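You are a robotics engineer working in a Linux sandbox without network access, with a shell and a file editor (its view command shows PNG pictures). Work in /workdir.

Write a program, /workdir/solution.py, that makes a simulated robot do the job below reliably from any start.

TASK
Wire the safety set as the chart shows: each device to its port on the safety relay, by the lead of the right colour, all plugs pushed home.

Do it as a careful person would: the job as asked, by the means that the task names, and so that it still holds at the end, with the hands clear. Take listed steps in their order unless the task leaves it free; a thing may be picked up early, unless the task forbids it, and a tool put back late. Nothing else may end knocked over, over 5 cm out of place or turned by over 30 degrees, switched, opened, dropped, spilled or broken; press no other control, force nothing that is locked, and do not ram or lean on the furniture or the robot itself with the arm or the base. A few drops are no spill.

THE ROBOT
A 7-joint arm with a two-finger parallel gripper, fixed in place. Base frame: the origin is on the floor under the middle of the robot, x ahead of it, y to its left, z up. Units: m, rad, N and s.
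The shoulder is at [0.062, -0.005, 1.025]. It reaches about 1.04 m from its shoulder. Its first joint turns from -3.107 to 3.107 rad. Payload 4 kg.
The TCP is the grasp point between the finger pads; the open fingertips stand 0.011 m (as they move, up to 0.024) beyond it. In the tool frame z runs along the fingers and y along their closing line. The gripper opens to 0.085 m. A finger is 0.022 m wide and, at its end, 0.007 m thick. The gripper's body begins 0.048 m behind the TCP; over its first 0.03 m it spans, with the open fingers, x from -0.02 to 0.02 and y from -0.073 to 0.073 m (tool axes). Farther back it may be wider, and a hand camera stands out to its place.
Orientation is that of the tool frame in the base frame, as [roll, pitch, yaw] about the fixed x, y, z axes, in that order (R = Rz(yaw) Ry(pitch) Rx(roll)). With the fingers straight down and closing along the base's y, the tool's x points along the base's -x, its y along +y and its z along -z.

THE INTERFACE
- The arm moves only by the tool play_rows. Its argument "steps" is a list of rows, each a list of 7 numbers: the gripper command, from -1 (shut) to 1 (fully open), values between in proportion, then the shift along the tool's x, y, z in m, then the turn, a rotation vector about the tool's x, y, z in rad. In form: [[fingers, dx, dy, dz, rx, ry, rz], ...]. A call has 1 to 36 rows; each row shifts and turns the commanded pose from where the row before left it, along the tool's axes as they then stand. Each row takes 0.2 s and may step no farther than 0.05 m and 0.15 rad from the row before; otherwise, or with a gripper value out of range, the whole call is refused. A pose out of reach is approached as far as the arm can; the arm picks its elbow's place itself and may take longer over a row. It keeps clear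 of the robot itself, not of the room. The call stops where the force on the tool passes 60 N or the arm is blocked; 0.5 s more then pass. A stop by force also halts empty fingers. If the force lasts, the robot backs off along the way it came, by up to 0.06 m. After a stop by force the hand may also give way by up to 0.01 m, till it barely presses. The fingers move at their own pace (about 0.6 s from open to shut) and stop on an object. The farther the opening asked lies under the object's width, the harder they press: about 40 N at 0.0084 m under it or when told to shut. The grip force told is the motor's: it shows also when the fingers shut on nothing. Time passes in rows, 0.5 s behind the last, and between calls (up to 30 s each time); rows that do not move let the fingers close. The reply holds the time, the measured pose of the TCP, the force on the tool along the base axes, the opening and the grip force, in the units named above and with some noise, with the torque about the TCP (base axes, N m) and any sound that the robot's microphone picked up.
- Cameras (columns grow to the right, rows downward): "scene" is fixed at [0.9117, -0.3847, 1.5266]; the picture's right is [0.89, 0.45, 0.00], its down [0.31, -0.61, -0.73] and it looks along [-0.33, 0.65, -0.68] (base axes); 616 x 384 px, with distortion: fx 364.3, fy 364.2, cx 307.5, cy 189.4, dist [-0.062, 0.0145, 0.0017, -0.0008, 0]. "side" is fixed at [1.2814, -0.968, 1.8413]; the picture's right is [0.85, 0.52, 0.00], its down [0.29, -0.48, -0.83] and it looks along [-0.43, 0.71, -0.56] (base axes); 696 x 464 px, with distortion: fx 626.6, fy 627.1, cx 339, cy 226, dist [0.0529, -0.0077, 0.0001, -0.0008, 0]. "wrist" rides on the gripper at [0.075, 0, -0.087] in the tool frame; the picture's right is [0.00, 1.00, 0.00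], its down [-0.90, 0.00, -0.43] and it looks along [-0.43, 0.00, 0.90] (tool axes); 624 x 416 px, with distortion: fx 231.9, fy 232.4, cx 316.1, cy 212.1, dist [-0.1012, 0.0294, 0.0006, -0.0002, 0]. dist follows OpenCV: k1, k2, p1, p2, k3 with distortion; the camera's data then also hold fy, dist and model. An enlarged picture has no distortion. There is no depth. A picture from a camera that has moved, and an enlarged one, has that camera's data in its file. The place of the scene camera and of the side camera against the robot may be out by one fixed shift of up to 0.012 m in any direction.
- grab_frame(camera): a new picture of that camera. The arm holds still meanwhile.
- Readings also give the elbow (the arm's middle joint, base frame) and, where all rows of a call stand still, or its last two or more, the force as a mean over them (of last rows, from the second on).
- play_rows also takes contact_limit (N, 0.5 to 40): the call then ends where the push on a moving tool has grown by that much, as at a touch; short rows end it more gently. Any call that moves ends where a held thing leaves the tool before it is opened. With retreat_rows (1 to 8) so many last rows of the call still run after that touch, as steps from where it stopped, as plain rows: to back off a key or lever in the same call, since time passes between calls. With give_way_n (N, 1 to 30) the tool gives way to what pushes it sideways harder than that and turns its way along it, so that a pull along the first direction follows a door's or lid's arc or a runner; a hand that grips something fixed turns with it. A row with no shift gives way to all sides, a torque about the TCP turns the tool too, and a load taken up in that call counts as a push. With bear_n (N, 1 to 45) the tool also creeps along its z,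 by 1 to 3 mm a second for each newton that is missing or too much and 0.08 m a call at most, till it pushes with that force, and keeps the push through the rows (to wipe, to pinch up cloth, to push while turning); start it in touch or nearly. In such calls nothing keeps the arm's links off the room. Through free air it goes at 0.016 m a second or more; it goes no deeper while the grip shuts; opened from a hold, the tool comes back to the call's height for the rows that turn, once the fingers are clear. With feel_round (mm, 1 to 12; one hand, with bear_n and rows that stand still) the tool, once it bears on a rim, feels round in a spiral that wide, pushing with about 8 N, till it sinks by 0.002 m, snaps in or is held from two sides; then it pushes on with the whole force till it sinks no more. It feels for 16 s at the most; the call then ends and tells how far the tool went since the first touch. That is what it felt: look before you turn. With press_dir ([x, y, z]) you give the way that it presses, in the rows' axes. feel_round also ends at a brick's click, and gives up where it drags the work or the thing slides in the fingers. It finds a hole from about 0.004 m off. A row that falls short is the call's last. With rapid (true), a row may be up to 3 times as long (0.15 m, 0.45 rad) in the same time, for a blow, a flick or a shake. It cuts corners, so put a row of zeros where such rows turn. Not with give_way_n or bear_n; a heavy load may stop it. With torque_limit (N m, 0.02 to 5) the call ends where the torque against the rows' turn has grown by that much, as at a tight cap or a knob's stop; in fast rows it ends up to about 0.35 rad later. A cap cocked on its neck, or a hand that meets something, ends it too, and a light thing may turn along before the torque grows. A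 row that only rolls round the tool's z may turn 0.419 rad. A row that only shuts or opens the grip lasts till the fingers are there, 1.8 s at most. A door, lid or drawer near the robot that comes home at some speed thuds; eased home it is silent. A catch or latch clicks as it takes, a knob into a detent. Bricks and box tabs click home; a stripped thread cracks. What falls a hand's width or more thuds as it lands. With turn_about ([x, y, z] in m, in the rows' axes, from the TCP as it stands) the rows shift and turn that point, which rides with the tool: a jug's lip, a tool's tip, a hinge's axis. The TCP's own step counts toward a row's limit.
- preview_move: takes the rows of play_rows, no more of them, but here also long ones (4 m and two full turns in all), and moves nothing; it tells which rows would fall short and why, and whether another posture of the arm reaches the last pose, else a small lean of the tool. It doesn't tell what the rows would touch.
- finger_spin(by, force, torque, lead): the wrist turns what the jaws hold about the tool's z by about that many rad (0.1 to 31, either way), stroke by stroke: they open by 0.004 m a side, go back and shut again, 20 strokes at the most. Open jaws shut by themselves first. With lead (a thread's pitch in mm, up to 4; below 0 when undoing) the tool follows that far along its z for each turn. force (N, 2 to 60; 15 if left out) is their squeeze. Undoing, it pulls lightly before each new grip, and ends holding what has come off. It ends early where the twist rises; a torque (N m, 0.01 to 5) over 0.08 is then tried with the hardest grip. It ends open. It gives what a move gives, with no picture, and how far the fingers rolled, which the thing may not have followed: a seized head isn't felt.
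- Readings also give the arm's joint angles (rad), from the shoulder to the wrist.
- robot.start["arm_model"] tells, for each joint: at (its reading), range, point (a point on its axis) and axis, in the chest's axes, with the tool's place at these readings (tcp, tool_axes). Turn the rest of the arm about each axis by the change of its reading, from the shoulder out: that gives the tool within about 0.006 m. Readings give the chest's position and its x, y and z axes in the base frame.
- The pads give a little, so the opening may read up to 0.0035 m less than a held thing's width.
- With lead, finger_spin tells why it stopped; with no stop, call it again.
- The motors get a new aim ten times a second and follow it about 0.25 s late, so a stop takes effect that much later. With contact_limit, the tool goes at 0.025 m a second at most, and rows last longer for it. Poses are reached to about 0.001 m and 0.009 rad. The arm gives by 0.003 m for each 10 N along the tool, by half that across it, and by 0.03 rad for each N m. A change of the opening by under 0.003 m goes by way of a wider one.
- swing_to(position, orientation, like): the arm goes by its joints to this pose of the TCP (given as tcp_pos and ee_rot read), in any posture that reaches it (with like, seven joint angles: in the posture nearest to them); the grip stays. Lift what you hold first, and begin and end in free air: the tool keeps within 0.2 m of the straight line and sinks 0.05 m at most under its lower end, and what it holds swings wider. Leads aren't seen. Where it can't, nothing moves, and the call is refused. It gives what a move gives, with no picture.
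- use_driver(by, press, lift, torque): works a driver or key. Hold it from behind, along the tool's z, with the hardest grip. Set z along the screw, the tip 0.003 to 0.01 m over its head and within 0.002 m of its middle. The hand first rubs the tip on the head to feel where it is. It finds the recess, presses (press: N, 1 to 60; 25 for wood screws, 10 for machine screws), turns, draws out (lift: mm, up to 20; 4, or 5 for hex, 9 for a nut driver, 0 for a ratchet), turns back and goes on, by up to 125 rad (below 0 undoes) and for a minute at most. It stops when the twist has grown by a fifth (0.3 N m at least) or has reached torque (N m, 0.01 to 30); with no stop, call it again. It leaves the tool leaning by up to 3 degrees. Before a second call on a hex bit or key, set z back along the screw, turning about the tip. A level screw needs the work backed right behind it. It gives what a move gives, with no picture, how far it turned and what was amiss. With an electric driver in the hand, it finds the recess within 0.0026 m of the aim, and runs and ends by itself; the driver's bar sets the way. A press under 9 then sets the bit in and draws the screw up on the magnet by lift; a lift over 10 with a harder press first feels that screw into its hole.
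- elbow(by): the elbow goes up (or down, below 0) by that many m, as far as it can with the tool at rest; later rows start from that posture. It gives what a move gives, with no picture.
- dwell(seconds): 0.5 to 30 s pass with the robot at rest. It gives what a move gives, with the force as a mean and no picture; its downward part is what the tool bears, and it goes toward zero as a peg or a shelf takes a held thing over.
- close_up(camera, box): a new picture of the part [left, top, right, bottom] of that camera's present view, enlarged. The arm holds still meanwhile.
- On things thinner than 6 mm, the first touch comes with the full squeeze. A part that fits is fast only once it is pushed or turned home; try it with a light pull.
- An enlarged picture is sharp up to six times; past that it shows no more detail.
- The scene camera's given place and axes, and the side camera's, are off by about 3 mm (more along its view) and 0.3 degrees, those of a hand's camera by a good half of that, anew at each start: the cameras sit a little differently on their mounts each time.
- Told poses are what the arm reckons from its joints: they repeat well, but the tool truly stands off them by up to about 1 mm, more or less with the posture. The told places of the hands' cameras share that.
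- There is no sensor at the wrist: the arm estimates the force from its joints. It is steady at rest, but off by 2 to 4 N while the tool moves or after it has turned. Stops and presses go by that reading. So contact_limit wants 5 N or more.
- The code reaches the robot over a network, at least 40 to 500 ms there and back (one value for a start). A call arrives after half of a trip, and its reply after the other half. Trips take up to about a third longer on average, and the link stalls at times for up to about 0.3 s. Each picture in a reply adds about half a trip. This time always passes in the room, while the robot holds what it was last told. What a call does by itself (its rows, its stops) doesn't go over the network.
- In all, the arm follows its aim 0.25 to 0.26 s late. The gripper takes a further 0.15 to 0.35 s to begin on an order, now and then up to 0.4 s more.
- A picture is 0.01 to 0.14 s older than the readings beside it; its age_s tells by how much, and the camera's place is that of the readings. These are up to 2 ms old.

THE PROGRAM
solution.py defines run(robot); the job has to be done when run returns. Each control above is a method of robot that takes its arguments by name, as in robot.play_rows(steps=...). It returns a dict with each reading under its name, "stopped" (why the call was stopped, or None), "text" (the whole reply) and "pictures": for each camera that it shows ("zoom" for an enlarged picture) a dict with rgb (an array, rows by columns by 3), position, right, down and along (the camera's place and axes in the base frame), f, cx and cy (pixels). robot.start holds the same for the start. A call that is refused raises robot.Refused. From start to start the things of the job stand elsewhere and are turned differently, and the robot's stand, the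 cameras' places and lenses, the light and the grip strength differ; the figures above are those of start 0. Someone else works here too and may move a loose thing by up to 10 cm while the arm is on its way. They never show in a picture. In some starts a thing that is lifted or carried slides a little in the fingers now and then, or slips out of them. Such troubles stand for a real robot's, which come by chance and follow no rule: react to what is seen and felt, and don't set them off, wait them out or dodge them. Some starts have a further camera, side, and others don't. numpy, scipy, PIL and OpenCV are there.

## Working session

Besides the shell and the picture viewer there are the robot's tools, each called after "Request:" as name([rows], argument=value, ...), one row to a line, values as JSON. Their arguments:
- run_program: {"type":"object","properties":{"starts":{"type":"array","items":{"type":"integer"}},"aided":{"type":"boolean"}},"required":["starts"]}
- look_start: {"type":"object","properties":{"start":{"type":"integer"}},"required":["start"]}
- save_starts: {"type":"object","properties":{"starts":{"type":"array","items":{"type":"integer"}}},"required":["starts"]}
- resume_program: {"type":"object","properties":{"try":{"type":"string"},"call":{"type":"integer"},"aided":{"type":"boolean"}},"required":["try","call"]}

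Start 0 reads:
t: 0.0
tcp_pos: [0.5389, -0.067, 0.999]
ee_rot: [3.142, 0.0, 3.142]
force: [0.0, 0.0, 0.0]
ft_torque: [0.0, 0.0, 0.0]
finger_gap: 0.0852
grip_force: 0.1
joint angles: [0.288, 0.504, 0.691, 1.442, -0.323, 1.311, -2.717]
elbow: [0.26, 0.052, 1.391]
chest position: [-0.0001, 0.0001, 1.0248]
chest axes: [[1.0, 0.0, 0.0], [0.0, 1.0, 0.0], [0.0, 0.0, 1.0]]
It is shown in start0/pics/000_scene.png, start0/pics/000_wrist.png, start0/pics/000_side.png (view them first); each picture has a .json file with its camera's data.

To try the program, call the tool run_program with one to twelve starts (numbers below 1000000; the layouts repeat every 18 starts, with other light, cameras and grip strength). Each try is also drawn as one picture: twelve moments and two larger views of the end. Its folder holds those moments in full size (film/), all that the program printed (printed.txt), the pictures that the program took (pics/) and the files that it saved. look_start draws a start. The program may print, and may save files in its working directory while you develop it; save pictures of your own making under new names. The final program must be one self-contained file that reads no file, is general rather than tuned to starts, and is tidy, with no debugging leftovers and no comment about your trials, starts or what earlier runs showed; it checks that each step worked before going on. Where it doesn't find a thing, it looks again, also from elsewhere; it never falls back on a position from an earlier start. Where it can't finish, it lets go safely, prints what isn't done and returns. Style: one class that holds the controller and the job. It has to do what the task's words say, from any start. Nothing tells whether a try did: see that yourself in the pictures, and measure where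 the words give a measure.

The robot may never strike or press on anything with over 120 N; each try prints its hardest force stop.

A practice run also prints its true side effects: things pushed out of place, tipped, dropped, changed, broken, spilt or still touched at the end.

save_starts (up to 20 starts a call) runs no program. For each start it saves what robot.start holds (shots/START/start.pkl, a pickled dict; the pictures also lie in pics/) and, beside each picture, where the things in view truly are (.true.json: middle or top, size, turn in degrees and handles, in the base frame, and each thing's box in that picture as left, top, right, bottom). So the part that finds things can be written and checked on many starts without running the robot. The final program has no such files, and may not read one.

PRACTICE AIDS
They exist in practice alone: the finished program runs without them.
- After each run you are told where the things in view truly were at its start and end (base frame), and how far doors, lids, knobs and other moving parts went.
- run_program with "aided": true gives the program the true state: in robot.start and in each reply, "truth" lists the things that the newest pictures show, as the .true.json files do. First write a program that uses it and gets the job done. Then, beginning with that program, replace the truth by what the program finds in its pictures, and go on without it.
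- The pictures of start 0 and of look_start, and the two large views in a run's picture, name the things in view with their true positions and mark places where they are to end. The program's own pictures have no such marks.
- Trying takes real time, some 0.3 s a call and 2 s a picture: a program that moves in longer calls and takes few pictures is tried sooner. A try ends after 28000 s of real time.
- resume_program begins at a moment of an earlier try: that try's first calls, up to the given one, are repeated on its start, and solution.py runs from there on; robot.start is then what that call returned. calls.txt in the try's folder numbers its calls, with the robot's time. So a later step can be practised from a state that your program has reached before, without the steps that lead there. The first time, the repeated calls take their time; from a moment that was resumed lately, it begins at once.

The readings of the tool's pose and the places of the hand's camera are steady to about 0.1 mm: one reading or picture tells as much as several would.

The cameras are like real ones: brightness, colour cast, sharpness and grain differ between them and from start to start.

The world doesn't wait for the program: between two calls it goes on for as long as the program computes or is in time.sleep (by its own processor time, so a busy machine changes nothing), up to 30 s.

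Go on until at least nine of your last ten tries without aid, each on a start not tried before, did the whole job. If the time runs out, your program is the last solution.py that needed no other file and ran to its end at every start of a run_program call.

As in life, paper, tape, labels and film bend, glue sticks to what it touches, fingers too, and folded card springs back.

```bash
cd /workdir; ls -laR . | head -50; cat start0/pics/*.json; nproc; free -g
```

```text
.:
total 16
drwxr-xr-x  4 agent agent 4096 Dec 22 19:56 .
drwxr-xr-x 22 root  root  4096 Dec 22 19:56 ..
drwxr-xr-x  2 agent agent 4096 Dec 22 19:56 pics
drwxr-xr-x  3 agent agent 4096 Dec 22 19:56 start0

./pics:
total 8
drwxr-xr-x 2 agent agent 4096 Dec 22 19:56 .
drwxr-xr-x 4 agent agent 4096 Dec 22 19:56 ..

./start0:
total 12
drwxr-xr-x 3 agent agent 4096 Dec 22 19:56 .
drwxr-xr-x 4 agent agent 4096 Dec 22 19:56 ..
drwxr-xr-x 2 agent agent 4096 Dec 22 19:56 pics

./start0/pics:
total 1308
drwxr-xr-x 2 agent agent   4096 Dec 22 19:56 .
drwxr-xr-x 3 agent agent   4096 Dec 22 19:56 ..
-rw-r--r-- 1 agent agent    275 Jan  1  1970 000_scene.json
-rw-r--r-- 1 agent agent 429338 Jan  1  1970 000_scene.png
-rw-r--r-- 1 agent agent    274 Jan  1  1970 000_side.json
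-rw-r--r-- 1 agent agent 489987 Jan  1  1970 000_side.png
-rw-r--r-- 1 agent agent    275 Jan  1  1970 000_wrist.json
-rw-r--r-- 1 agent agent 393377 Jan  1  1970 000_wrist.png
{"position": [0.9117, -0.3847, 1.5266], "right": [0.8935, 0.449, 0.0], "down": [0.3073, -0.6114, -0.7293], "along": [-0.3275, 0.6516, -0.6842], "f": 364.3, "cx": 307.5, "cy": 189.4, "fy": 364.2, "dist": [-0.062, 0.0145, 0.0017, -0.0008, 0], "model": "radial", "age_s": 0.069}{"position": [1.2814, -0.968, 1.8413], "right": [0.8548, 0.519, 0.0], "down": [0.293, -0.4826, -0.8254], "along": [-0.4284, 0.7055, -0.5646], "f": 626.6, "cx": 339.0, "cy": 226.0, "fy": 627.1, "dist": [0.0529, -0.0077, 0.0001, -0.0008, 0], "model": "radial", "age_s": 0.058}{"position": [0.4638, -0.0679, 1.0868], "right": [0.0004, 1.0, 0.0019], "down": [0.9034, -0.0012, 0.4288], "along": [0.4288, 0.0016, -0.9034], "f": 231.9, "cx": 316.1, "cy": 212.1, "fy": 232.4, "dist": [-0.1012, 0.0294, 0.0006, -0.0002, 0], "model": "radial", "age_s": 0.048}2
               total        used        free      shared  buff/cache   available
Mem:               3           0           3           0           0           3
Swap:              0           0           0
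```

View /workdir/start0/pics/000_scene.png

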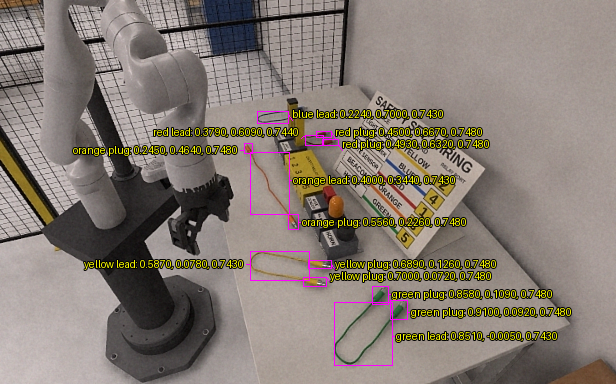

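View /workdir/start0/pics/000_wrist.png

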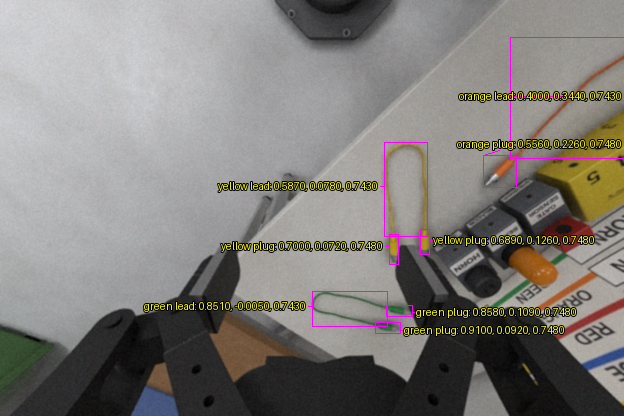

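View /workdir/start0/pics/000_side.png

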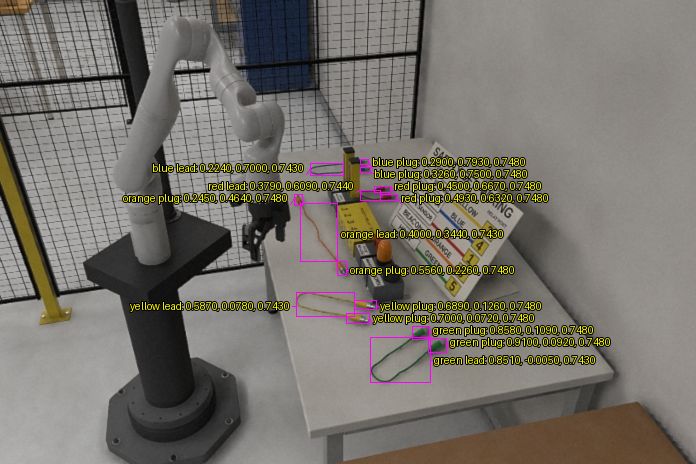

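Request:
save_starts(starts=[0,1,2,3,4,5,6,7,8,9,10,11,12,13,14,15,16,17])

```text
shots/0: start.pkl, pics/000_scene.true.json, pics/000_wrist.true.json, pics/000_side.true.json
shots/1: start.pkl, pics/000_scene.true.json, pics/000_wrist.true.json, pics/000_side.true.json
shots/2: start.pkl, pics/000_scene.true.json, pics/000_wrist.true.json, pics/000_side.true.json
shots/3: start.pkl, pics/000_scene.true.json, pics/000_wrist.true.json, pics/000_side.true.json
shots/4: start.pkl, pics/000_scene.true.json, pics/000_wrist.true.json, pics/000_side.true.json
shots/5: start.pkl, pics/000_scene.true.json, pics/000_wrist.true.json, pics/000_side.true.json
shots/6: start.pkl, pics/000_scene.true.json, pics/000_wrist.true.json, pics/000_side.true.json
shots/7: start.pkl, pics/000_scene.true.json, pics/000_wrist.true.json, pics/000_side.true.json
shots/8: start.pkl, pics/000_scene.true.json, pics/000_wrist.true.json, pics/000_side.true.json
shots/9: start.pkl, pics/000_scene.true.json, pics/000_wrist.true.json, pics/000_side.true.json
shots/10: start.pkl, pics/000_scene.true.json, pics/000_wrist.true.json, pics/000_side.true.json
shots/11: start.pkl, pics/000_scene.true.json, pics/000_wrist.true.json, pics/000_side.true.json
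shots/12: start.pkl, pics/000_scene.true.json, pics/000_wrist.true.json, pics/000_side.true.json
shots/13: start.pkl, pics/000_scene.true.json, pics/000_wrist.true.json, pics/000_side.true.json
shots/14: start.pkl, pics/000_scene.true.json, pics/000_wrist.true.json, pics/000_side.true.json
shots/15: start.pkl, pics/000_scene.true.json, pics/000_wrist.true.json, pics/000_side.true.json
shots/16: start.pkl, pics/000_scene.true.json, pics/000_wrist.true.json, pics/000_side.true.json
shots/17: start.pkl, pics/000_scene.true.json, pics/000_wrist.true.json, pics/000_side.true.json
```

```bash
cd /workdir; ls -R shots | head -40; python3 -c "import sys,numpy,scipy,cv2,PIL; print(sys.version, numpy.__version__, scipy.__version__, cv2.__version__, PIL.__version__)"; pip list 2>/dev/null; fc-list | head -30
```

```text
shots:
0
1
10
11
12
13
14
15
16
17
2
3
4
5
6
7
8
9

shots/0:
pics
start.pkl

shots/0/pics:
000_scene.json
000_scene.png
000_scene.true.json
000_side.json
000_side.png
000_side.true.json
000_wrist.json
000_wrist.png
000_wrist.true.json

shots/1:
pics
start.pkl

shots/1/pics:
3.13.15 (main, Aug  5 2026, 12:25:43) [GCC 15.3.0] 2.3.5 1.16.1 4.12.0 12.3.0bash: fc-list: command not found
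```

```bash
cd /workdir; cat shots/0/pics/000_scene.true.json; echo; cat shots/0/pics/000_side.true.json; echo; python3 -c "
import pickle
d=pickle.load(open('shots/0/start.pkl','rb'))
for k,v in d.items():
    if k=='pictures':
        for c,p in v.items(): print(c,{a:(b if a!='rgb' else b.shape) for a,b in p.items()})
    else: print(k,repr(v))
"
python3 -c "
import cv2,numpy as np,pickle
for cam in ['scene','side','wrist']:
  for b in range(3):
    ims=[]
    for s in range(b*6,b*6+6):
        im=cv2.imread(f'shots/{s}/pics/000_{cam}.png')
        t=np.zeros((480,720,3),np.uint8); h,w=min(480,im.shape[0]),min(720,im.shape[1]); t[:h,:w]=im[:h,:w]
        cv2.putText(t,str(s)+' '+str(im.shape),(5,20),0,0.6,(0,0,255),2)
        ims.append(t)
    cv2.imwrite(f'pics/m_{cam}{b}.png',np.vstack([np.hstack(ims[i:i+2]) for i in (0,2,4)]))
"
```

```text
{"time_s": 0.0, "things": [{"name": "yellow lead", "centre": [0.587, 0.078, 0.743], "corners": [[0.674, 0.066, 0.747], [0.663, 0.121, 0.747], [0.522, 0.085, 0.742], [0.532, 0.043, 0.742]], "top_z": 0.748, "box": [250, 251, 309, 280]}, {"name": "yellow plug", "centre": [0.689, 0.126, 0.748], "size": [0.016, 0.016, 0.058], "yaw": -79.0, "tilt": 91, "foot_top_z": [0.739, 0.757], "box": [308, 260, 331, 268]}, {"name": "yellow plug", "centre": [0.7, 0.072, 0.748], "size": [0.016, 0.016, 0.058], "yaw": -79.0, "tilt": 91, "foot_top_z": [0.739, 0.757], "box": [303, 277, 326, 286]}, {"name": "blue lead", "centre": [0.224, 0.7, 0.743], "corners": [[0.305, 0.733, 0.747], [0.269, 0.775, 0.747], [0.163, 0.67, 0.742], [0.183, 0.643, 0.742]], "top_z": 0.748, "box": [257, 111, 288, 123]}, {"name": "blue plug", "centre": [0.29, 0.793, 0.748], "size": [0.016, 0.016, 0.058], "yaw": -50.0, "tilt": 91, "foot_top_z": [0.739, 0.757]}, {"name": "blue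 plug", "centre": [0.326, 0.75, 0.748], "size": [0.016, 0.016, 0.058], "yaw": -50.0, "tilt": 91, "foot_top_z": [0.739, 0.757]}, {"name": "red lead", "centre": [0.379, 0.609, 0.744], "corners": [[0.476, 0.611, 0.747], [0.433, 0.647, 0.747], [0.31, 0.621, 0.742], [0.315, 0.592, 0.742]], "top_z": 0.748, "box": [305, 135, 323, 145]}, {"name": "red plug", "centre": [0.45, 0.667, 0.748], "size": [0.016, 0.016, 0.058], "yaw": -39.0, "tilt": 91, "foot_top_z": [0.739, 0.757], "box": [316, 131, 331, 137]}, {"name": "red plug", "centre": [0.493, 0.632, 0.748], "size": [0.016, 0.016, 0.058], "yaw": -39.0, "tilt": 91, "foot_top_z": [0.739, 0.757], "box": [322, 139, 338, 145]}, {"name": "orange lead", "centre": [0.4, 0.344, 0.743], "corners": [[0.535, 0.242, 0.747], [0.535, 0.242, 0.747], [0.266, 0.447, 0.747], [0.266, 0.447, 0.747]], "top_z": 0.747, "box": [250, 152, 289, 214]}, {"name": "orange plug", "centre": [0.245, 0.464, 0.748], "size": [0.016, 0.016, 0.058], "yaw": -133.0, "tilt": 91, "foot_top_z": [0.738, 0.758], "box": [244, 143, 252, 153]}, {"name": "orange plug", "centre": [0.556, 0.226, 0.748], "size": [0.016, 0.016, 0.058], "yaw": 58.0, "tilt": 91, "foot_top_z": [0.738, 0.758], "box": [288, 214, 298, 229]}, {"name": "green lead", "centre": [0.851, -0.005, 0.743], "corners": [[0.851, -0.074, 0.742], [0.902, 0.066, 0.747], [0.849, 0.083, 0.747], [0.812, -0.059, 0.742]], "top_z": 0.748, "box": [334, 302, 392, 365]}, {"name": "green plug", "centre": [0.858, 0.109, 0.748], "size": [0.016, 0.016, 0.058], "yaw": -18.0, "tilt": 91, "foot_top_z": [0.739, 0.757], "box": [372, 286, 388, 304]}, {"name": "green plug", "centre": [0.91, 0.092, 0.748], "size": [0.016, 0.016, 0.058], "yaw": -18.0, "tilt": 91, "foot_top_z": [0.739, 0.757], "box": [390, 300, 407, 319]}]}
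{"time_s": 0.0, "things": [{"name": "yellow lead", "centre": [0.587, 0.078, 0.743], "corners": [[0.674, 0.066, 0.747], [0.663, 0.121, 0.747], [0.522, 0.085, 0.742], [0.532, 0.043, 0.742]], "top_z": 0.748, "box": [296, 292, 354, 316]}, {"name": "yellow plug", "centre": [0.689, 0.126, 0.748], "size": [0.016, 0.016, 0.058], "yaw": -79.0, "tilt": 91, "foot_top_z": [0.739, 0.757], "box": [354, 300, 376, 309]}, {"name": "yellow plug", "centre": [0.7, 0.072, 0.748], "size": [0.016, 0.016, 0.058], "yaw": -79.0, "tilt": 91, "foot_top_z": [0.739, 0.757], "box": [346, 313, 369, 323]}, {"name": "blue lead", "centre": [0.224, 0.7, 0.743], "corners": [[0.305, 0.733, 0.747], [0.269, 0.775, 0.747], [0.163, 0.67, 0.742], [0.183, 0.643, 0.742]], "top_z": 0.748, "box": [310, 163, 343, 175]}, {"name": "blue plug", "centre": [0.29, 0.793, 0.748], "size": [0.016, 0.016, 0.058], "yaw": -50.0, "tilt": 91, "foot_top_z": [0.739, 0.757], "box": [360, 159, 368, 164]}, {"name": "blue plug", "centre": [0.326, 0.75, 0.748], "size": [0.016, 0.016, 0.058], "yaw": -50.0, "tilt": 91, "foot_top_z": [0.739, 0.757], "box": [360, 167, 370, 172]}, {"name": "red lead", "centre": [0.379, 0.609, 0.744], "corners": [[0.476, 0.611, 0.747], [0.433, 0.647, 0.747], [0.31, 0.621, 0.742], [0.315, 0.592, 0.742]], "top_z": 0.748, "box": [360, 190, 380, 200]}, {"name": "red plug", "centre": [0.45, 0.667, 0.748], "size": [0.016, 0.016, 0.058], "yaw": -39.0, "tilt": 91, "foot_top_z": [0.739, 0.757], "box": [374, 186, 390, 192]}, {"name": "red plug", "centre": [0.493, 0.632, 0.748], "size": [0.016, 0.016, 0.058], "yaw": -39.0, "tilt": 91, "foot_top_z": [0.739, 0.757], "box": [380, 194, 397, 200]}, {"name": "orange lead", "centre": [0.4, 0.344, 0.743], "corners": [[0.535, 0.242, 0.747], [0.535, 0.242, 0.747], [0.266, 0.447, 0.747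], [0.266, 0.447, 0.747]], "top_z": 0.747, "box": [300, 203, 337, 261]}, {"name": "orange plug", "centre": [0.245, 0.464, 0.748], "size": [0.016, 0.016, 0.058], "yaw": -133.0, "tilt": 91, "foot_top_z": [0.738, 0.758], "box": [294, 194, 302, 205]}, {"name": "orange plug", "centre": [0.556, 0.226, 0.748], "size": [0.016, 0.016, 0.058], "yaw": 58.0, "tilt": 91, "foot_top_z": [0.738, 0.758], "box": [337, 261, 346, 275]}, {"name": "green lead", "centre": [0.851, -0.005, 0.743], "corners": [[0.851, -0.074, 0.742], [0.902, 0.066, 0.747], [0.849, 0.083, 0.747], [0.812, -0.059, 0.742]], "top_z": 0.748, "box": [370, 337, 430, 382]}, {"name": "green plug", "centre": [0.858, 0.109, 0.748], "size": [0.016, 0.016, 0.058], "yaw": -18.0, "tilt": 91, "foot_top_z": [0.739, 0.757], "box": [412, 326, 429, 339]}, {"name": "green plug", "centre": [0.91, 0.092, 0.748], "size": [0.016, 0.016, 0.058], "yaw": -18.0, "tilt": 91, "foot_top_z": [0.739, 0.757], "box": [428, 338, 446, 352]}]}
stopped None
text 't: 0.0\ntcp_pos: [0.5389, -0.067, 0.999]\nee_rot: [3.142, 0.0, 3.142]\nforce: [0.0, 0.0, 0.0]\nft_torque: [0.0, 0.0, 0.0]\nfinger_gap: 0.0852\ngrip_force: 0.1\njoint angles: [0.288, 0.504, 0.691, 1.442, -0.323, 1.311, -2.717]\nelbow: [0.26, 0.052, 1.391]\nchest position: [-0.0001, 0.0001, 1.0248]\nchest axes: [[1.0, 0.0, 0.0], [0.0, 1.0, 0.0], [0.0, 0.0, 1.0]]'
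t 0.0
tcp_pos [0.5389, -0.067, 0.999]
ee_rot [3.142, 0.0, 3.142]
force [0.0, 0.0, 0.0]
ft_torque [0.0, 0.0, 0.0]
finger_gap 0.0852
grip_force 0.1
joint angles [0.288, 0.504, 0.691, 1.442, -0.323, 1.311, -2.717]
elbow [0.26, 0.052, 1.391]
chest position [-0.0001, 0.0001, 1.0248]
chest axes [[1.0, 0.0, 0.0], [0.0, 1.0, 0.0], [0.0, 0.0, 1.0]]
scene {'position': array([ 0.9117, -0.3847,  1.5266]), 'right': array([0.8935, 0.449 , 0.    ]), 'down': array([ 0.3073, -0.6114, -0.7293]), 'along': array([-0.3275,  0.6516, -0.6842]), 'f': 364.3, 'cx': 307.5, 'cy': 189.4, 'fy': 364.2, 'dist': array([-0.062 ,  0.0145,  0.0017, -0.0008,  0.    ]), 'model': 'radial', 'age_s': 0.069, 'rgb': (384, 616, 3)}
wrist {'position': array([ 0.4638, -0.0679,  1.0868]), 'right': array([4.0e-04, 1.0e+00, 1.9e-03]), 'down': array([ 0.9034, -0.0012,  0.4288]), 'along': array([ 0.4288,  0.0016, -0.9034]), 'f': 231.9, 'cx': 316.1, 'cy': 212.1, 'fy': 232.4, 'dist': array([-0.1012,  0.0294,  0.0006, -0.0002,  0.    ]), 'model': 'radial', 'age_s': 0.048, 'rgb': (416, 624, 3)}
side {'position': array([ 1.2814, -0.968 ,  1.8413]), 'right': array([0.8548, 0.519 , 0.    ]), 'down': array([ 0.293 , -0.4826, -0.8254]), 'along': array([-0.4284,  0.7055, -0.5646]), 'f': 626.6, 'cx': 339.0, 'cy': 226.0, 'fy': 627.1, 'dist': array([ 0.0529, -0.0077,  0.0001, -0.0008,  0.    ]), 'model': 'radial', 'age_s': 0.058, 'rgb': (464, 696, 3)}
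arm_model {'at': [0.28746, 0.50423, 0.69028, 1.44234, -0.32358, 1.31092, -2.71748], 'range': [[-3.05433, 3.05433], [-2.19911, 2.19911], [-3.05433, 3.05433], [0.03491, 2.53073], [-3.05433, 3.05433], [-2.04204, 2.04204], [-3.05433, 3.05433]], 'point': [[0.06, 0.0, -0.1284], [0.0615, -0.0052, 0.0], [0.1608, 0.0175, 0.1842], [0.2603, 0.0521, 0.3664], [0.4458, -0.0252, 0.3109], [0.5391, -0.0673, 0.2836], [0.5391, -0.0671, 0.1161]], 'axis': [[0.0, 0.0, 1.0], [-0.2835, 0.959, 0.0], [-0.4633, -0.137, -0.8756], [0.3161, 0.8975, -0.3076], [-0.8804, 0.3983, 0.2573], [0.4121, 0.9111, -0.0003], [0.0005, 0.0001, 1.0]], 'slides': [False, False, False, False, False, False, False], 'tcp': [0.539, -0.0671, -0.0259], 'tool_axes': [[-1.0, 0.0007, 0.0005], [0.0007, 1.0, -0.0001], [-0.0005, -0.0001, -1.0]]}
```

View /workdir/pics/m_scene0.png

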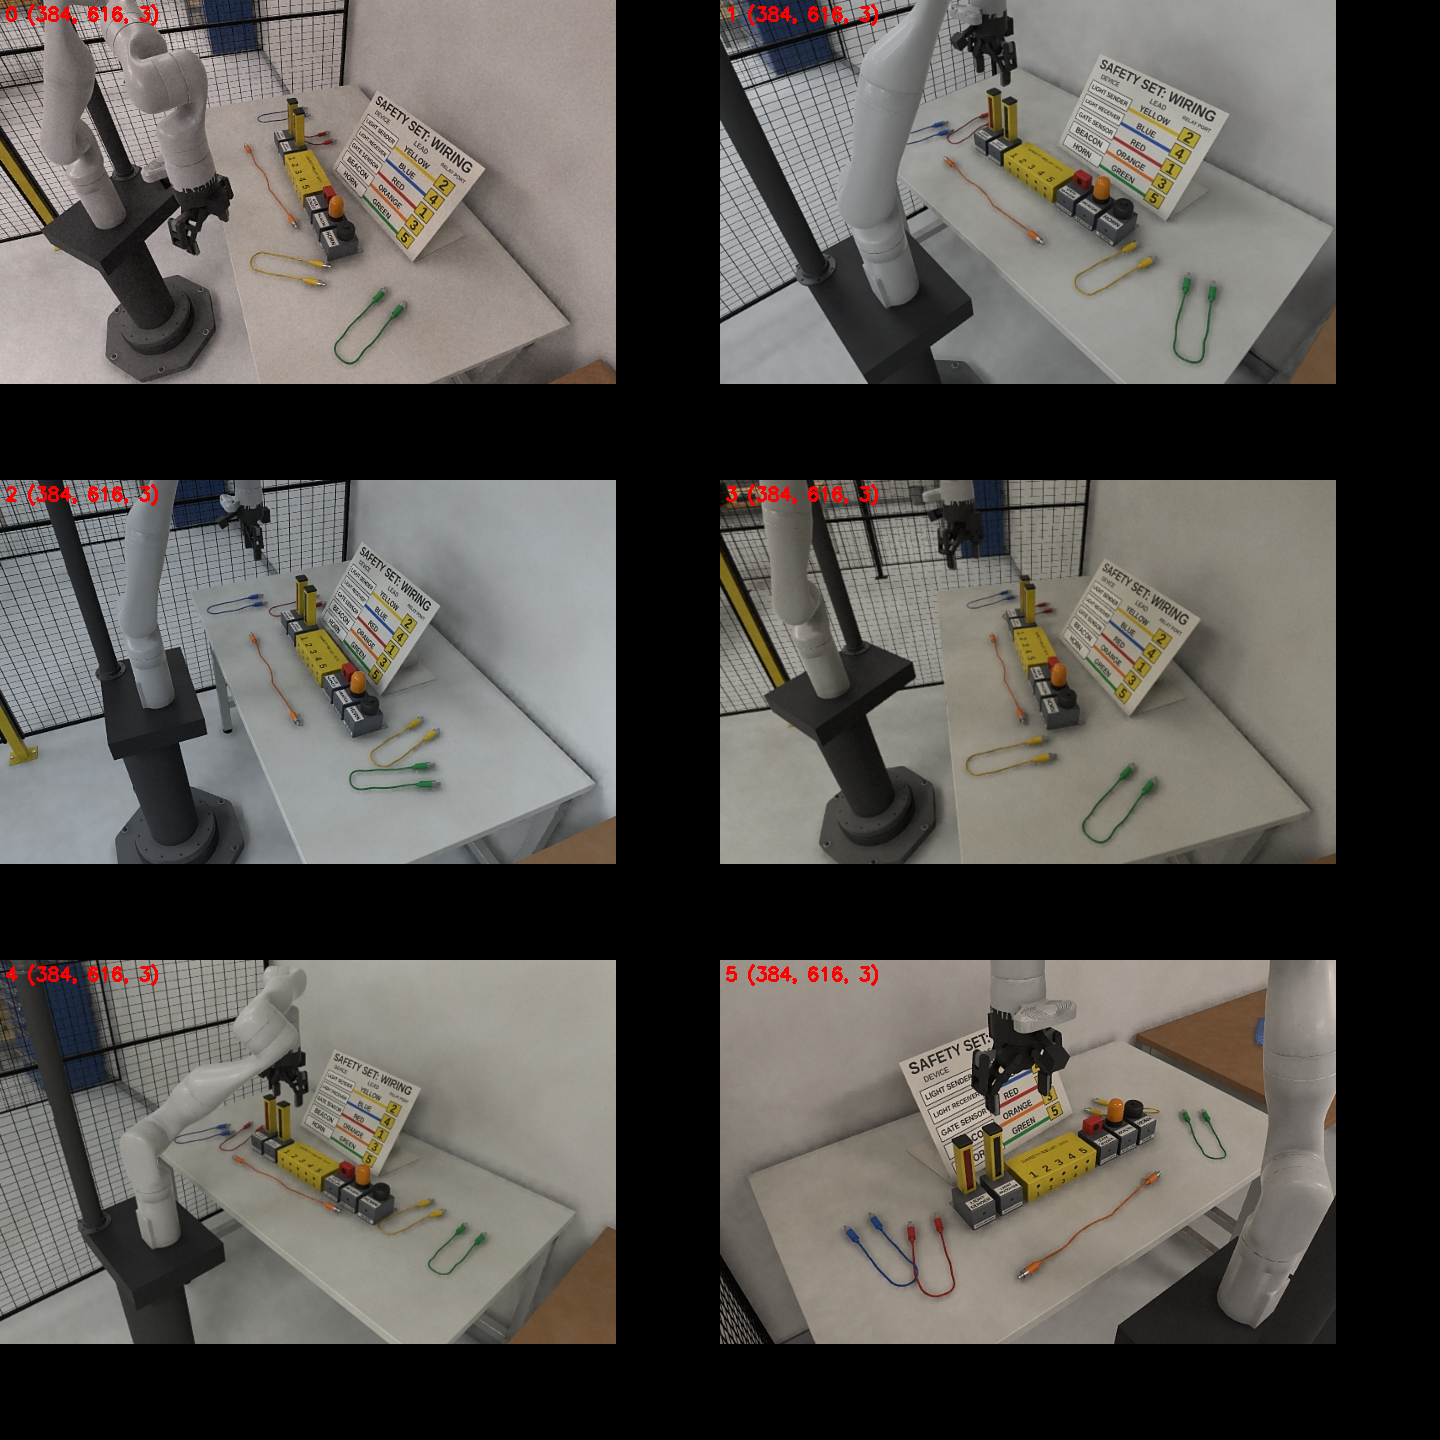

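View /workdir/pics/m_scene1.png

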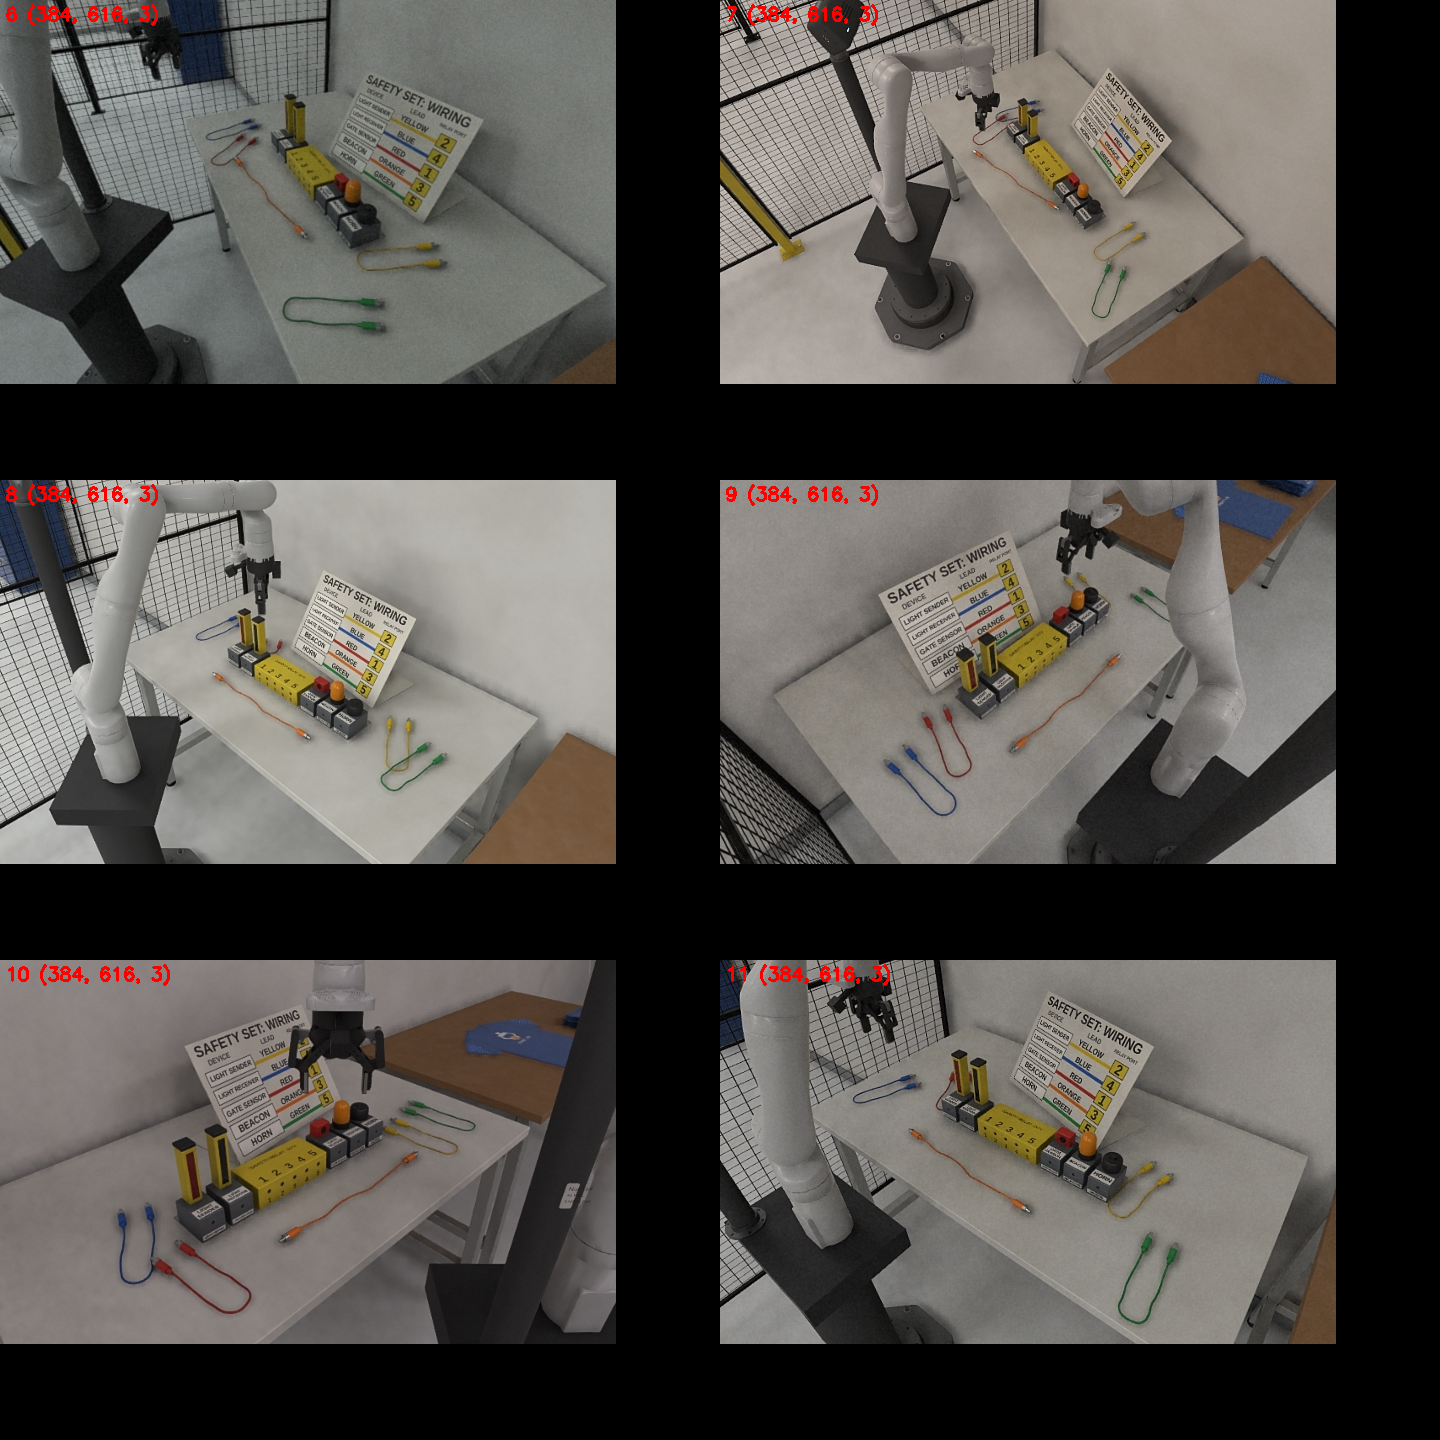

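View /workdir/pics/m_scene2.png

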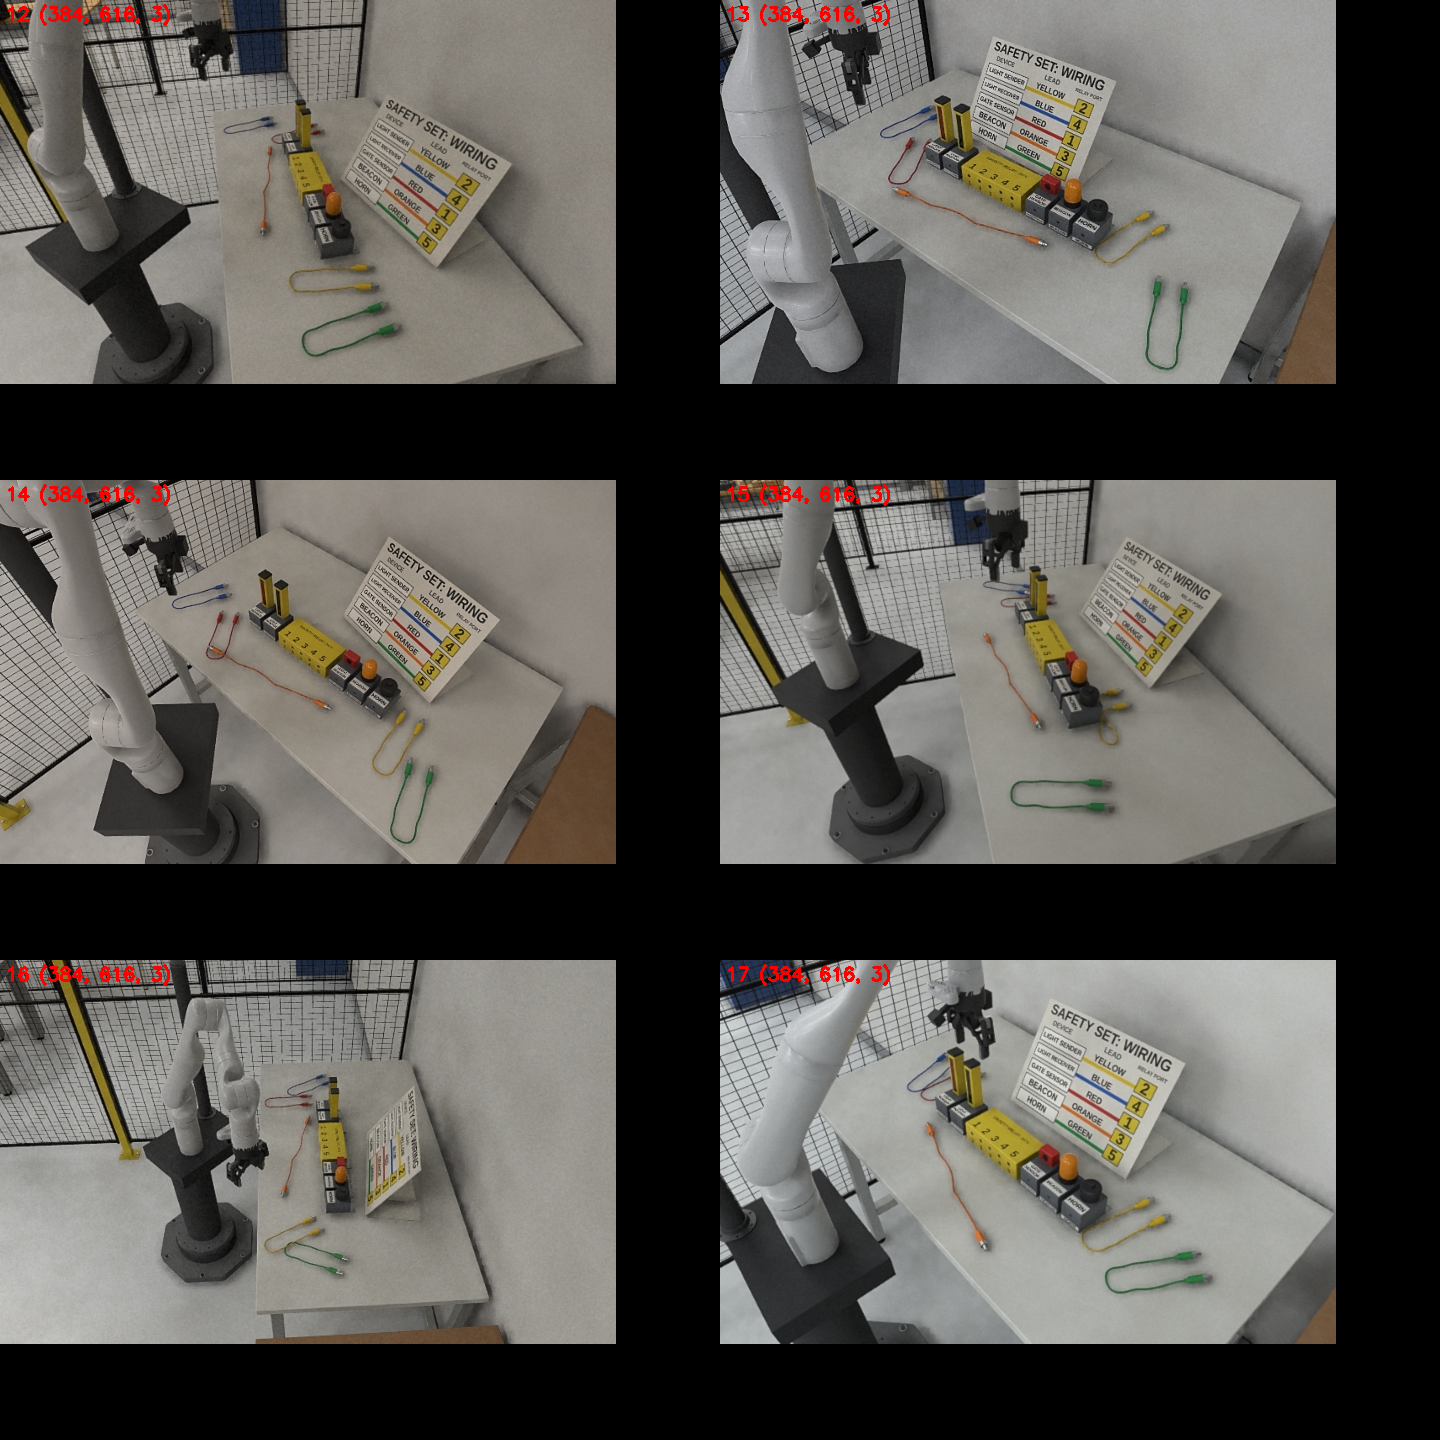

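```bash
cd /workdir; python3 -c "
import pickle,json,numpy as np,glob
names=set()
for s in range(18):
    d=pickle.load(open(f'shots/{s}/start.pkl','rb'))
    T={}
    for f in glob.glob(f'shots/{s}/pics/*.true.json'):
        for t in json.load(open(f))['things']:
            names.add(t['name'])
            T[(t['name'],tuple(t['centre']))]=t
    print(s,d['tcp_pos'],d['ee_rot'],'chest',d['chest position'],d['arm_model']['point'][0], [k for k in ('scene','side','wrist') if k in d], np.round(d['scene']['position'],2))
    print('    ',' '.join(f'{k[0][:3]}({k[1][0]:.2f},{k[1][1]:.2f},{k[1][2]:.3f})' for k in sorted(T) if 'plug' in k[0]))
    print('    wrist f',d['wrist']['f'],d['wrist']['rgb'].shape, 'scene f',d['scene']['f'])
print(names)
"
```

```text
Traceback (most recent call last):
  File "<string>", line 11, in <module>
    print(s,d['tcp_pos'],d['ee_rot'],'chest',d['chest position'],d['arm_model']['point'][0], [k for k in ('scene','side','wrist') if k in d], np.round(d['scene']['position'],2))
                                                                                                                                                       ~^^^^^^^^^
KeyError: 'scene'
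```

```bash
cd /workdir; python3 -c "
import pickle,json,numpy as np,glob
names=set()
for s in range(18):
    d=pickle.load(open(f'shots/{s}/start.pkl','rb'))
    T={}
    for f in glob.glob(f'shots/{s}/pics/*.true.json'):
        for t in json.load(open(f))['things']:
            names.add(t['name'])
            T[(t['name'],tuple(t['centre']))]=t
    P=d['pictures']
    print(s,d['tcp_pos'],d['ee_rot'],'chest',d['chest position'], list(P), np.round(P['scene']['position'],2),P['wrist']['f'],P['wrist']['rgb'].shape,P['scene']['f'])
    print('    ',' '.join(f'{k[0][:1]}({k[1][0]:.2f},{k[1][1]:.2f})' for k in sorted(T) if 'plug' in k[0]), max(k[1][2] for k in T if 'plug' in k[0]))
print(names)
"
```

```text
0 [0.5389, -0.067, 0.999] [3.142, 0.0, 3.142] chest [-0.0001, 0.0001, 1.0248] ['scene', 'wrist', 'side'] [ 0.91 -0.38  1.53] 231.9 (416, 624, 3) 364.3
     b(0.29,0.79) b(0.33,0.75) g(0.86,0.11) g(0.91,0.09) o(0.24,0.46) o(0.56,0.23) r(0.45,0.67) r(0.49,0.63) y(0.69,0.13) y(0.70,0.07) 0.748
1 [0.4449, 0.1184, 1.0756] [-3.142, 0.002, 3.14] chest [-0.0001, 0.0001, 1.0248] ['scene', 'wrist', 'side'] [-0.1  -0.59  1.5 ] 231.9 (416, 624, 3) 423.2
     b(0.48,0.43) b(0.49,0.48) g(0.54,-0.42) g(0.56,-0.47) o(0.38,-0.10) o(0.40,0.29) r(0.63,0.37) r(0.64,0.42) y(0.52,-0.33) y(0.53,-0.27) 0.748
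2 [0.4186, 0.1908, 1.0397] [-3.141, 0.0, 3.14] chest [-0.0, -0.0, 1.0249] ['scene', 'wrist', 'side'] [ 0.07 -1.1   1.67] 231.9 (416, 624, 3) 488.3
     b(0.47,0.35) b(0.48,0.41) g(0.60,-0.55) g(0.62,-0.49) o(0.39,-0.23) o(0.39,0.17) r(0.67,0.33) r(0.67,0.27) y(0.68,-0.36) y(0.69,-0.41) 0.748
3 [0.3513, 0.2968, 1.0841] [-3.141, 0.0, -3.14] chest [0.0, 0.0004, 1.0247] ['scene', 'wrist', 'side'] [ 0.96 -0.39  1.41] 231.9 (416, 624, 3) 367.3
     b(0.14,0.77) b(0.19,0.75) g(0.89,0.16) g(0.94,0.15) o(0.30,0.46) o(0.59,0.19) r(0.33,0.76) r(0.37,0.73) y(0.67,0.14) y(0.71,0.10) 0.748
4 [0.4573, -0.0441, 1.0308] [3.14, -0.002, -3.141] chest [-0.0001, 0.0001, 1.0247] ['scene', 'wrist', 'side'] [-0.32 -0.99  1.58] 231.9 (416, 624, 3) 488.3
     b(0.50,0.34) b(0.52,0.40) g(0.66,-0.52) g(0.66,-0.57) o(0.42,0.17) o(0.47,-0.22) r(0.59,0.34) r(0.60,0.29) y(0.67,-0.43) y(0.69,-0.38) 0.748
5 [0.3881, 0.2599, 1.1088] [-3.142, 0.0, 3.14] chest [-0.0001, -0.0, 1.0247] ['scene', 'wrist', 'side'] [-0.13  0.62  1.5 ] 231.9 (416, 624, 3) 488.3
     b(0.64,0.52) b(0.64,0.46) g(0.48,-0.43) g(0.51,-0.39) o(0.35,0.27) o(0.39,-0.12) r(0.56,0.35) r(0.57,0.41) y(0.68,-0.19) y(0.70,-0.24) 0.748
6 [0.0553, 0.4567, 1.0472] [3.14, 0.0, 3.141] chest [0.0001, -0.0001, 1.0248] ['scene', 'wrist', 'side'] [ 0.78 -0.38  1.39] 231.9 (416, 624, 3) 366.3
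     b(0.12,0.77) b(0.17,0.74) g(0.75,0.11) g(0.76,0.06) o(0.23,0.50) o(0.54,0.26) r(0.15,0.65) r(0.21,0.64) y(0.84,0.32) y(0.87,0.27) 0.748
7 [0.2931, 0.354, 1.027] [-3.141, 0.0, -3.14] chest [-0.0001, 0.0, 1.0247] ['scene', 'wrist', 'side'] [ 0.7  -0.77  2.31] 231.9 (416, 624, 3) 488.3
     b(0.39,0.74) b(0.42,0.69) g(0.81,0.01) g(0.86,0.00) o(0.23,0.40) o(0.57,0.22) r(0.28,0.62) r(0.32,0.59) y(0.86,0.20) y(0.91,0.16) 0.748
8 [0.428, 0.3348, 1.0598] [3.141, 0.0, -3.14] chest [0.0, 0.0001, 1.0247] ['scene', 'wrist', 'side'] [ 0.55 -0.88  1.72] 231.9 (416, 624, 3) 488.3
     b(0.27,0.79) b(0.30,0.74) g(0.88,0.08) g(0.91,0.03) o(0.26,0.40) o(0.54,0.13) r(0.40,0.60) r(0.45,0.60) y(0.80,0.18) y(0.85,0.17) 0.748
9 [0.5166, -0.1686, 1.0329] [-3.142, 0.0, 3.14] chest [-0.0001, 0.0001, 1.0248] ['scene', 'wrist', 'side'] [0.03 0.52 1.62] 231.9 (416, 624, 3) 398.6
     b(0.55,0.44) b(0.55,0.39) g(0.47,-0.54) g(0.48,-0.48) o(0.37,-0.20) o(0.38,0.19) r(0.58,0.25) r(0.60,0.30) y(0.68,-0.44) y(0.70,-0.39) 0.748
10 [0.2347, 0.3957, 1.0617] [3.14, 0.0, 3.141] chest [-0.0003, -0.0001, 1.0248] ['scene', 'wrist', 'side'] [-0.46  0.43  1.38] 231.9 (416, 624, 3) 482.8
     b(0.27,0.82) b(0.29,0.77) g(0.74,0.16) g(0.79,0.13) o(0.23,0.47) o(0.51,0.19) r(0.15,0.70) r(0.19,0.67) y(0.64,0.23) y(0.68,0.20) 0.748
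11 [0.3939, 0.1655, 1.0298] [-3.141, 0.0, 3.14] chest [0.0002, 0.0001, 1.0249] ['scene', 'wrist', 'side'] [-0.13 -0.69  1.49] 231.9 (416, 624, 3) 424.9
     b(0.54,0.29) b(0.56,0.34) g(0.45,-0.57) g(0.46,-0.62) o(0.37,-0.29) o(0.39,0.10) r(0.66,0.23) r(0.69,0.18) y(0.65,-0.52) y(0.67,-0.47) 0.748
12 [0.1119, 0.4577, 1.0618] [3.141, 0.0, -3.141] chest [-0.0, -0.0, 1.0248] ['scene', 'wrist', 'side'] [ 0.87 -0.27  1.43] 231.9 (416, 624, 3) 356.7
     b(0.04,0.78) b(0.08,0.75) g(0.77,0.20) g(0.81,0.16) o(0.19,0.59) o(0.41,0.26) r(0.23,0.82) r(0.27,0.79) y(0.70,0.28) y(0.73,0.23) 0.748
13 [0.1219, 0.4273, 1.0596] [-3.141, 0.0, -3.141] chest [-0.0, -0.0001, 1.0248] ['scene', 'wrist', 'side'] [ 0.36 -0.5   1.54] 231.9 (416, 624, 3) 464.9
     b(0.20,0.85) b(0.23,0.81) g(0.71,0.06) g(0.76,0.04) o(0.15,0.44) o(0.47,0.22) r(0.16,0.66) r(0.21,0.65) y(0.75,0.27) y(0.77,0.22) 0.748
14 [0.0931, 0.4117, 1.0332] [3.142, 0.0, -3.14] chest [0.0003, -0.0003, 1.0248] ['scene', 'wrist', 'side'] [ 0.41 -0.35  1.65] 231.9 (416, 624, 3) 371.1
     b(0.13,0.71) b(0.14,0.66) g(0.69,0.00) g(0.73,-0.02) o(0.14,0.41) o(0.47,0.20) r(0.14,0.56) r(0.20,0.55) y(0.69,0.15) y(0.74,0.12) 0.748
15 [0.4581, 0.2697, 1.051] [3.14, 0.0, -3.141] chest [0.0, 0.0001, 1.0248] ['scene', 'wrist', 'side'] [ 0.92 -0.42  1.41] 231.9 (416, 624, 3) 369.3
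     b(0.25,0.75) b(0.26,0.69) g(0.82,0.04) g(0.85,-0.01) o(0.31,0.37) o(0.62,0.13) r(0.35,0.71) r(0.38,0.67) y(0.76,0.32) y(0.79,0.28) 0.748
16 [0.5341, -0.0997, 1.0254] [-3.142, 0.0, 3.142] chest [-0.0001, 0.0002, 1.0248] ['scene', 'wrist', 'side'] [ 1.31 -0.7   2.12] 231.9 (416, 624, 3) 488.3
     b(0.15,0.69) b(0.20,0.67) g(0.82,0.01) g(0.84,-0.05) o(0.30,0.42) o(0.49,0.08) r(0.19,0.53) r(0.23,0.49) y(0.64,0.05) y(0.70,0.03) 0.748
17 [0.5399, 0.06, 1.0042] [-3.14, 0.0, -3.142] chest [0.0001, -0.0001, 1.0246] ['scene', 'wrist', 'side'] [-0.01 -0.75  1.59] 231.9 (416, 624, 3) 488.1
     b(0.67,0.42) b(0.68,0.37) g(0.59,-0.58) g(0.62,-0.54) o(0.33,-0.22) o(0.45,0.15) r(0.69,0.26) r(0.69,0.32) y(0.66,-0.44) y(0.67,-0.39) 0.748
{'orange lead', 'green plug', 'red lead', 'yellow lead', 'orange plug', 'green lead', 'wiring chart', 'red plug', 'blue plug', 'blue lead', 'yellow plug'}
```

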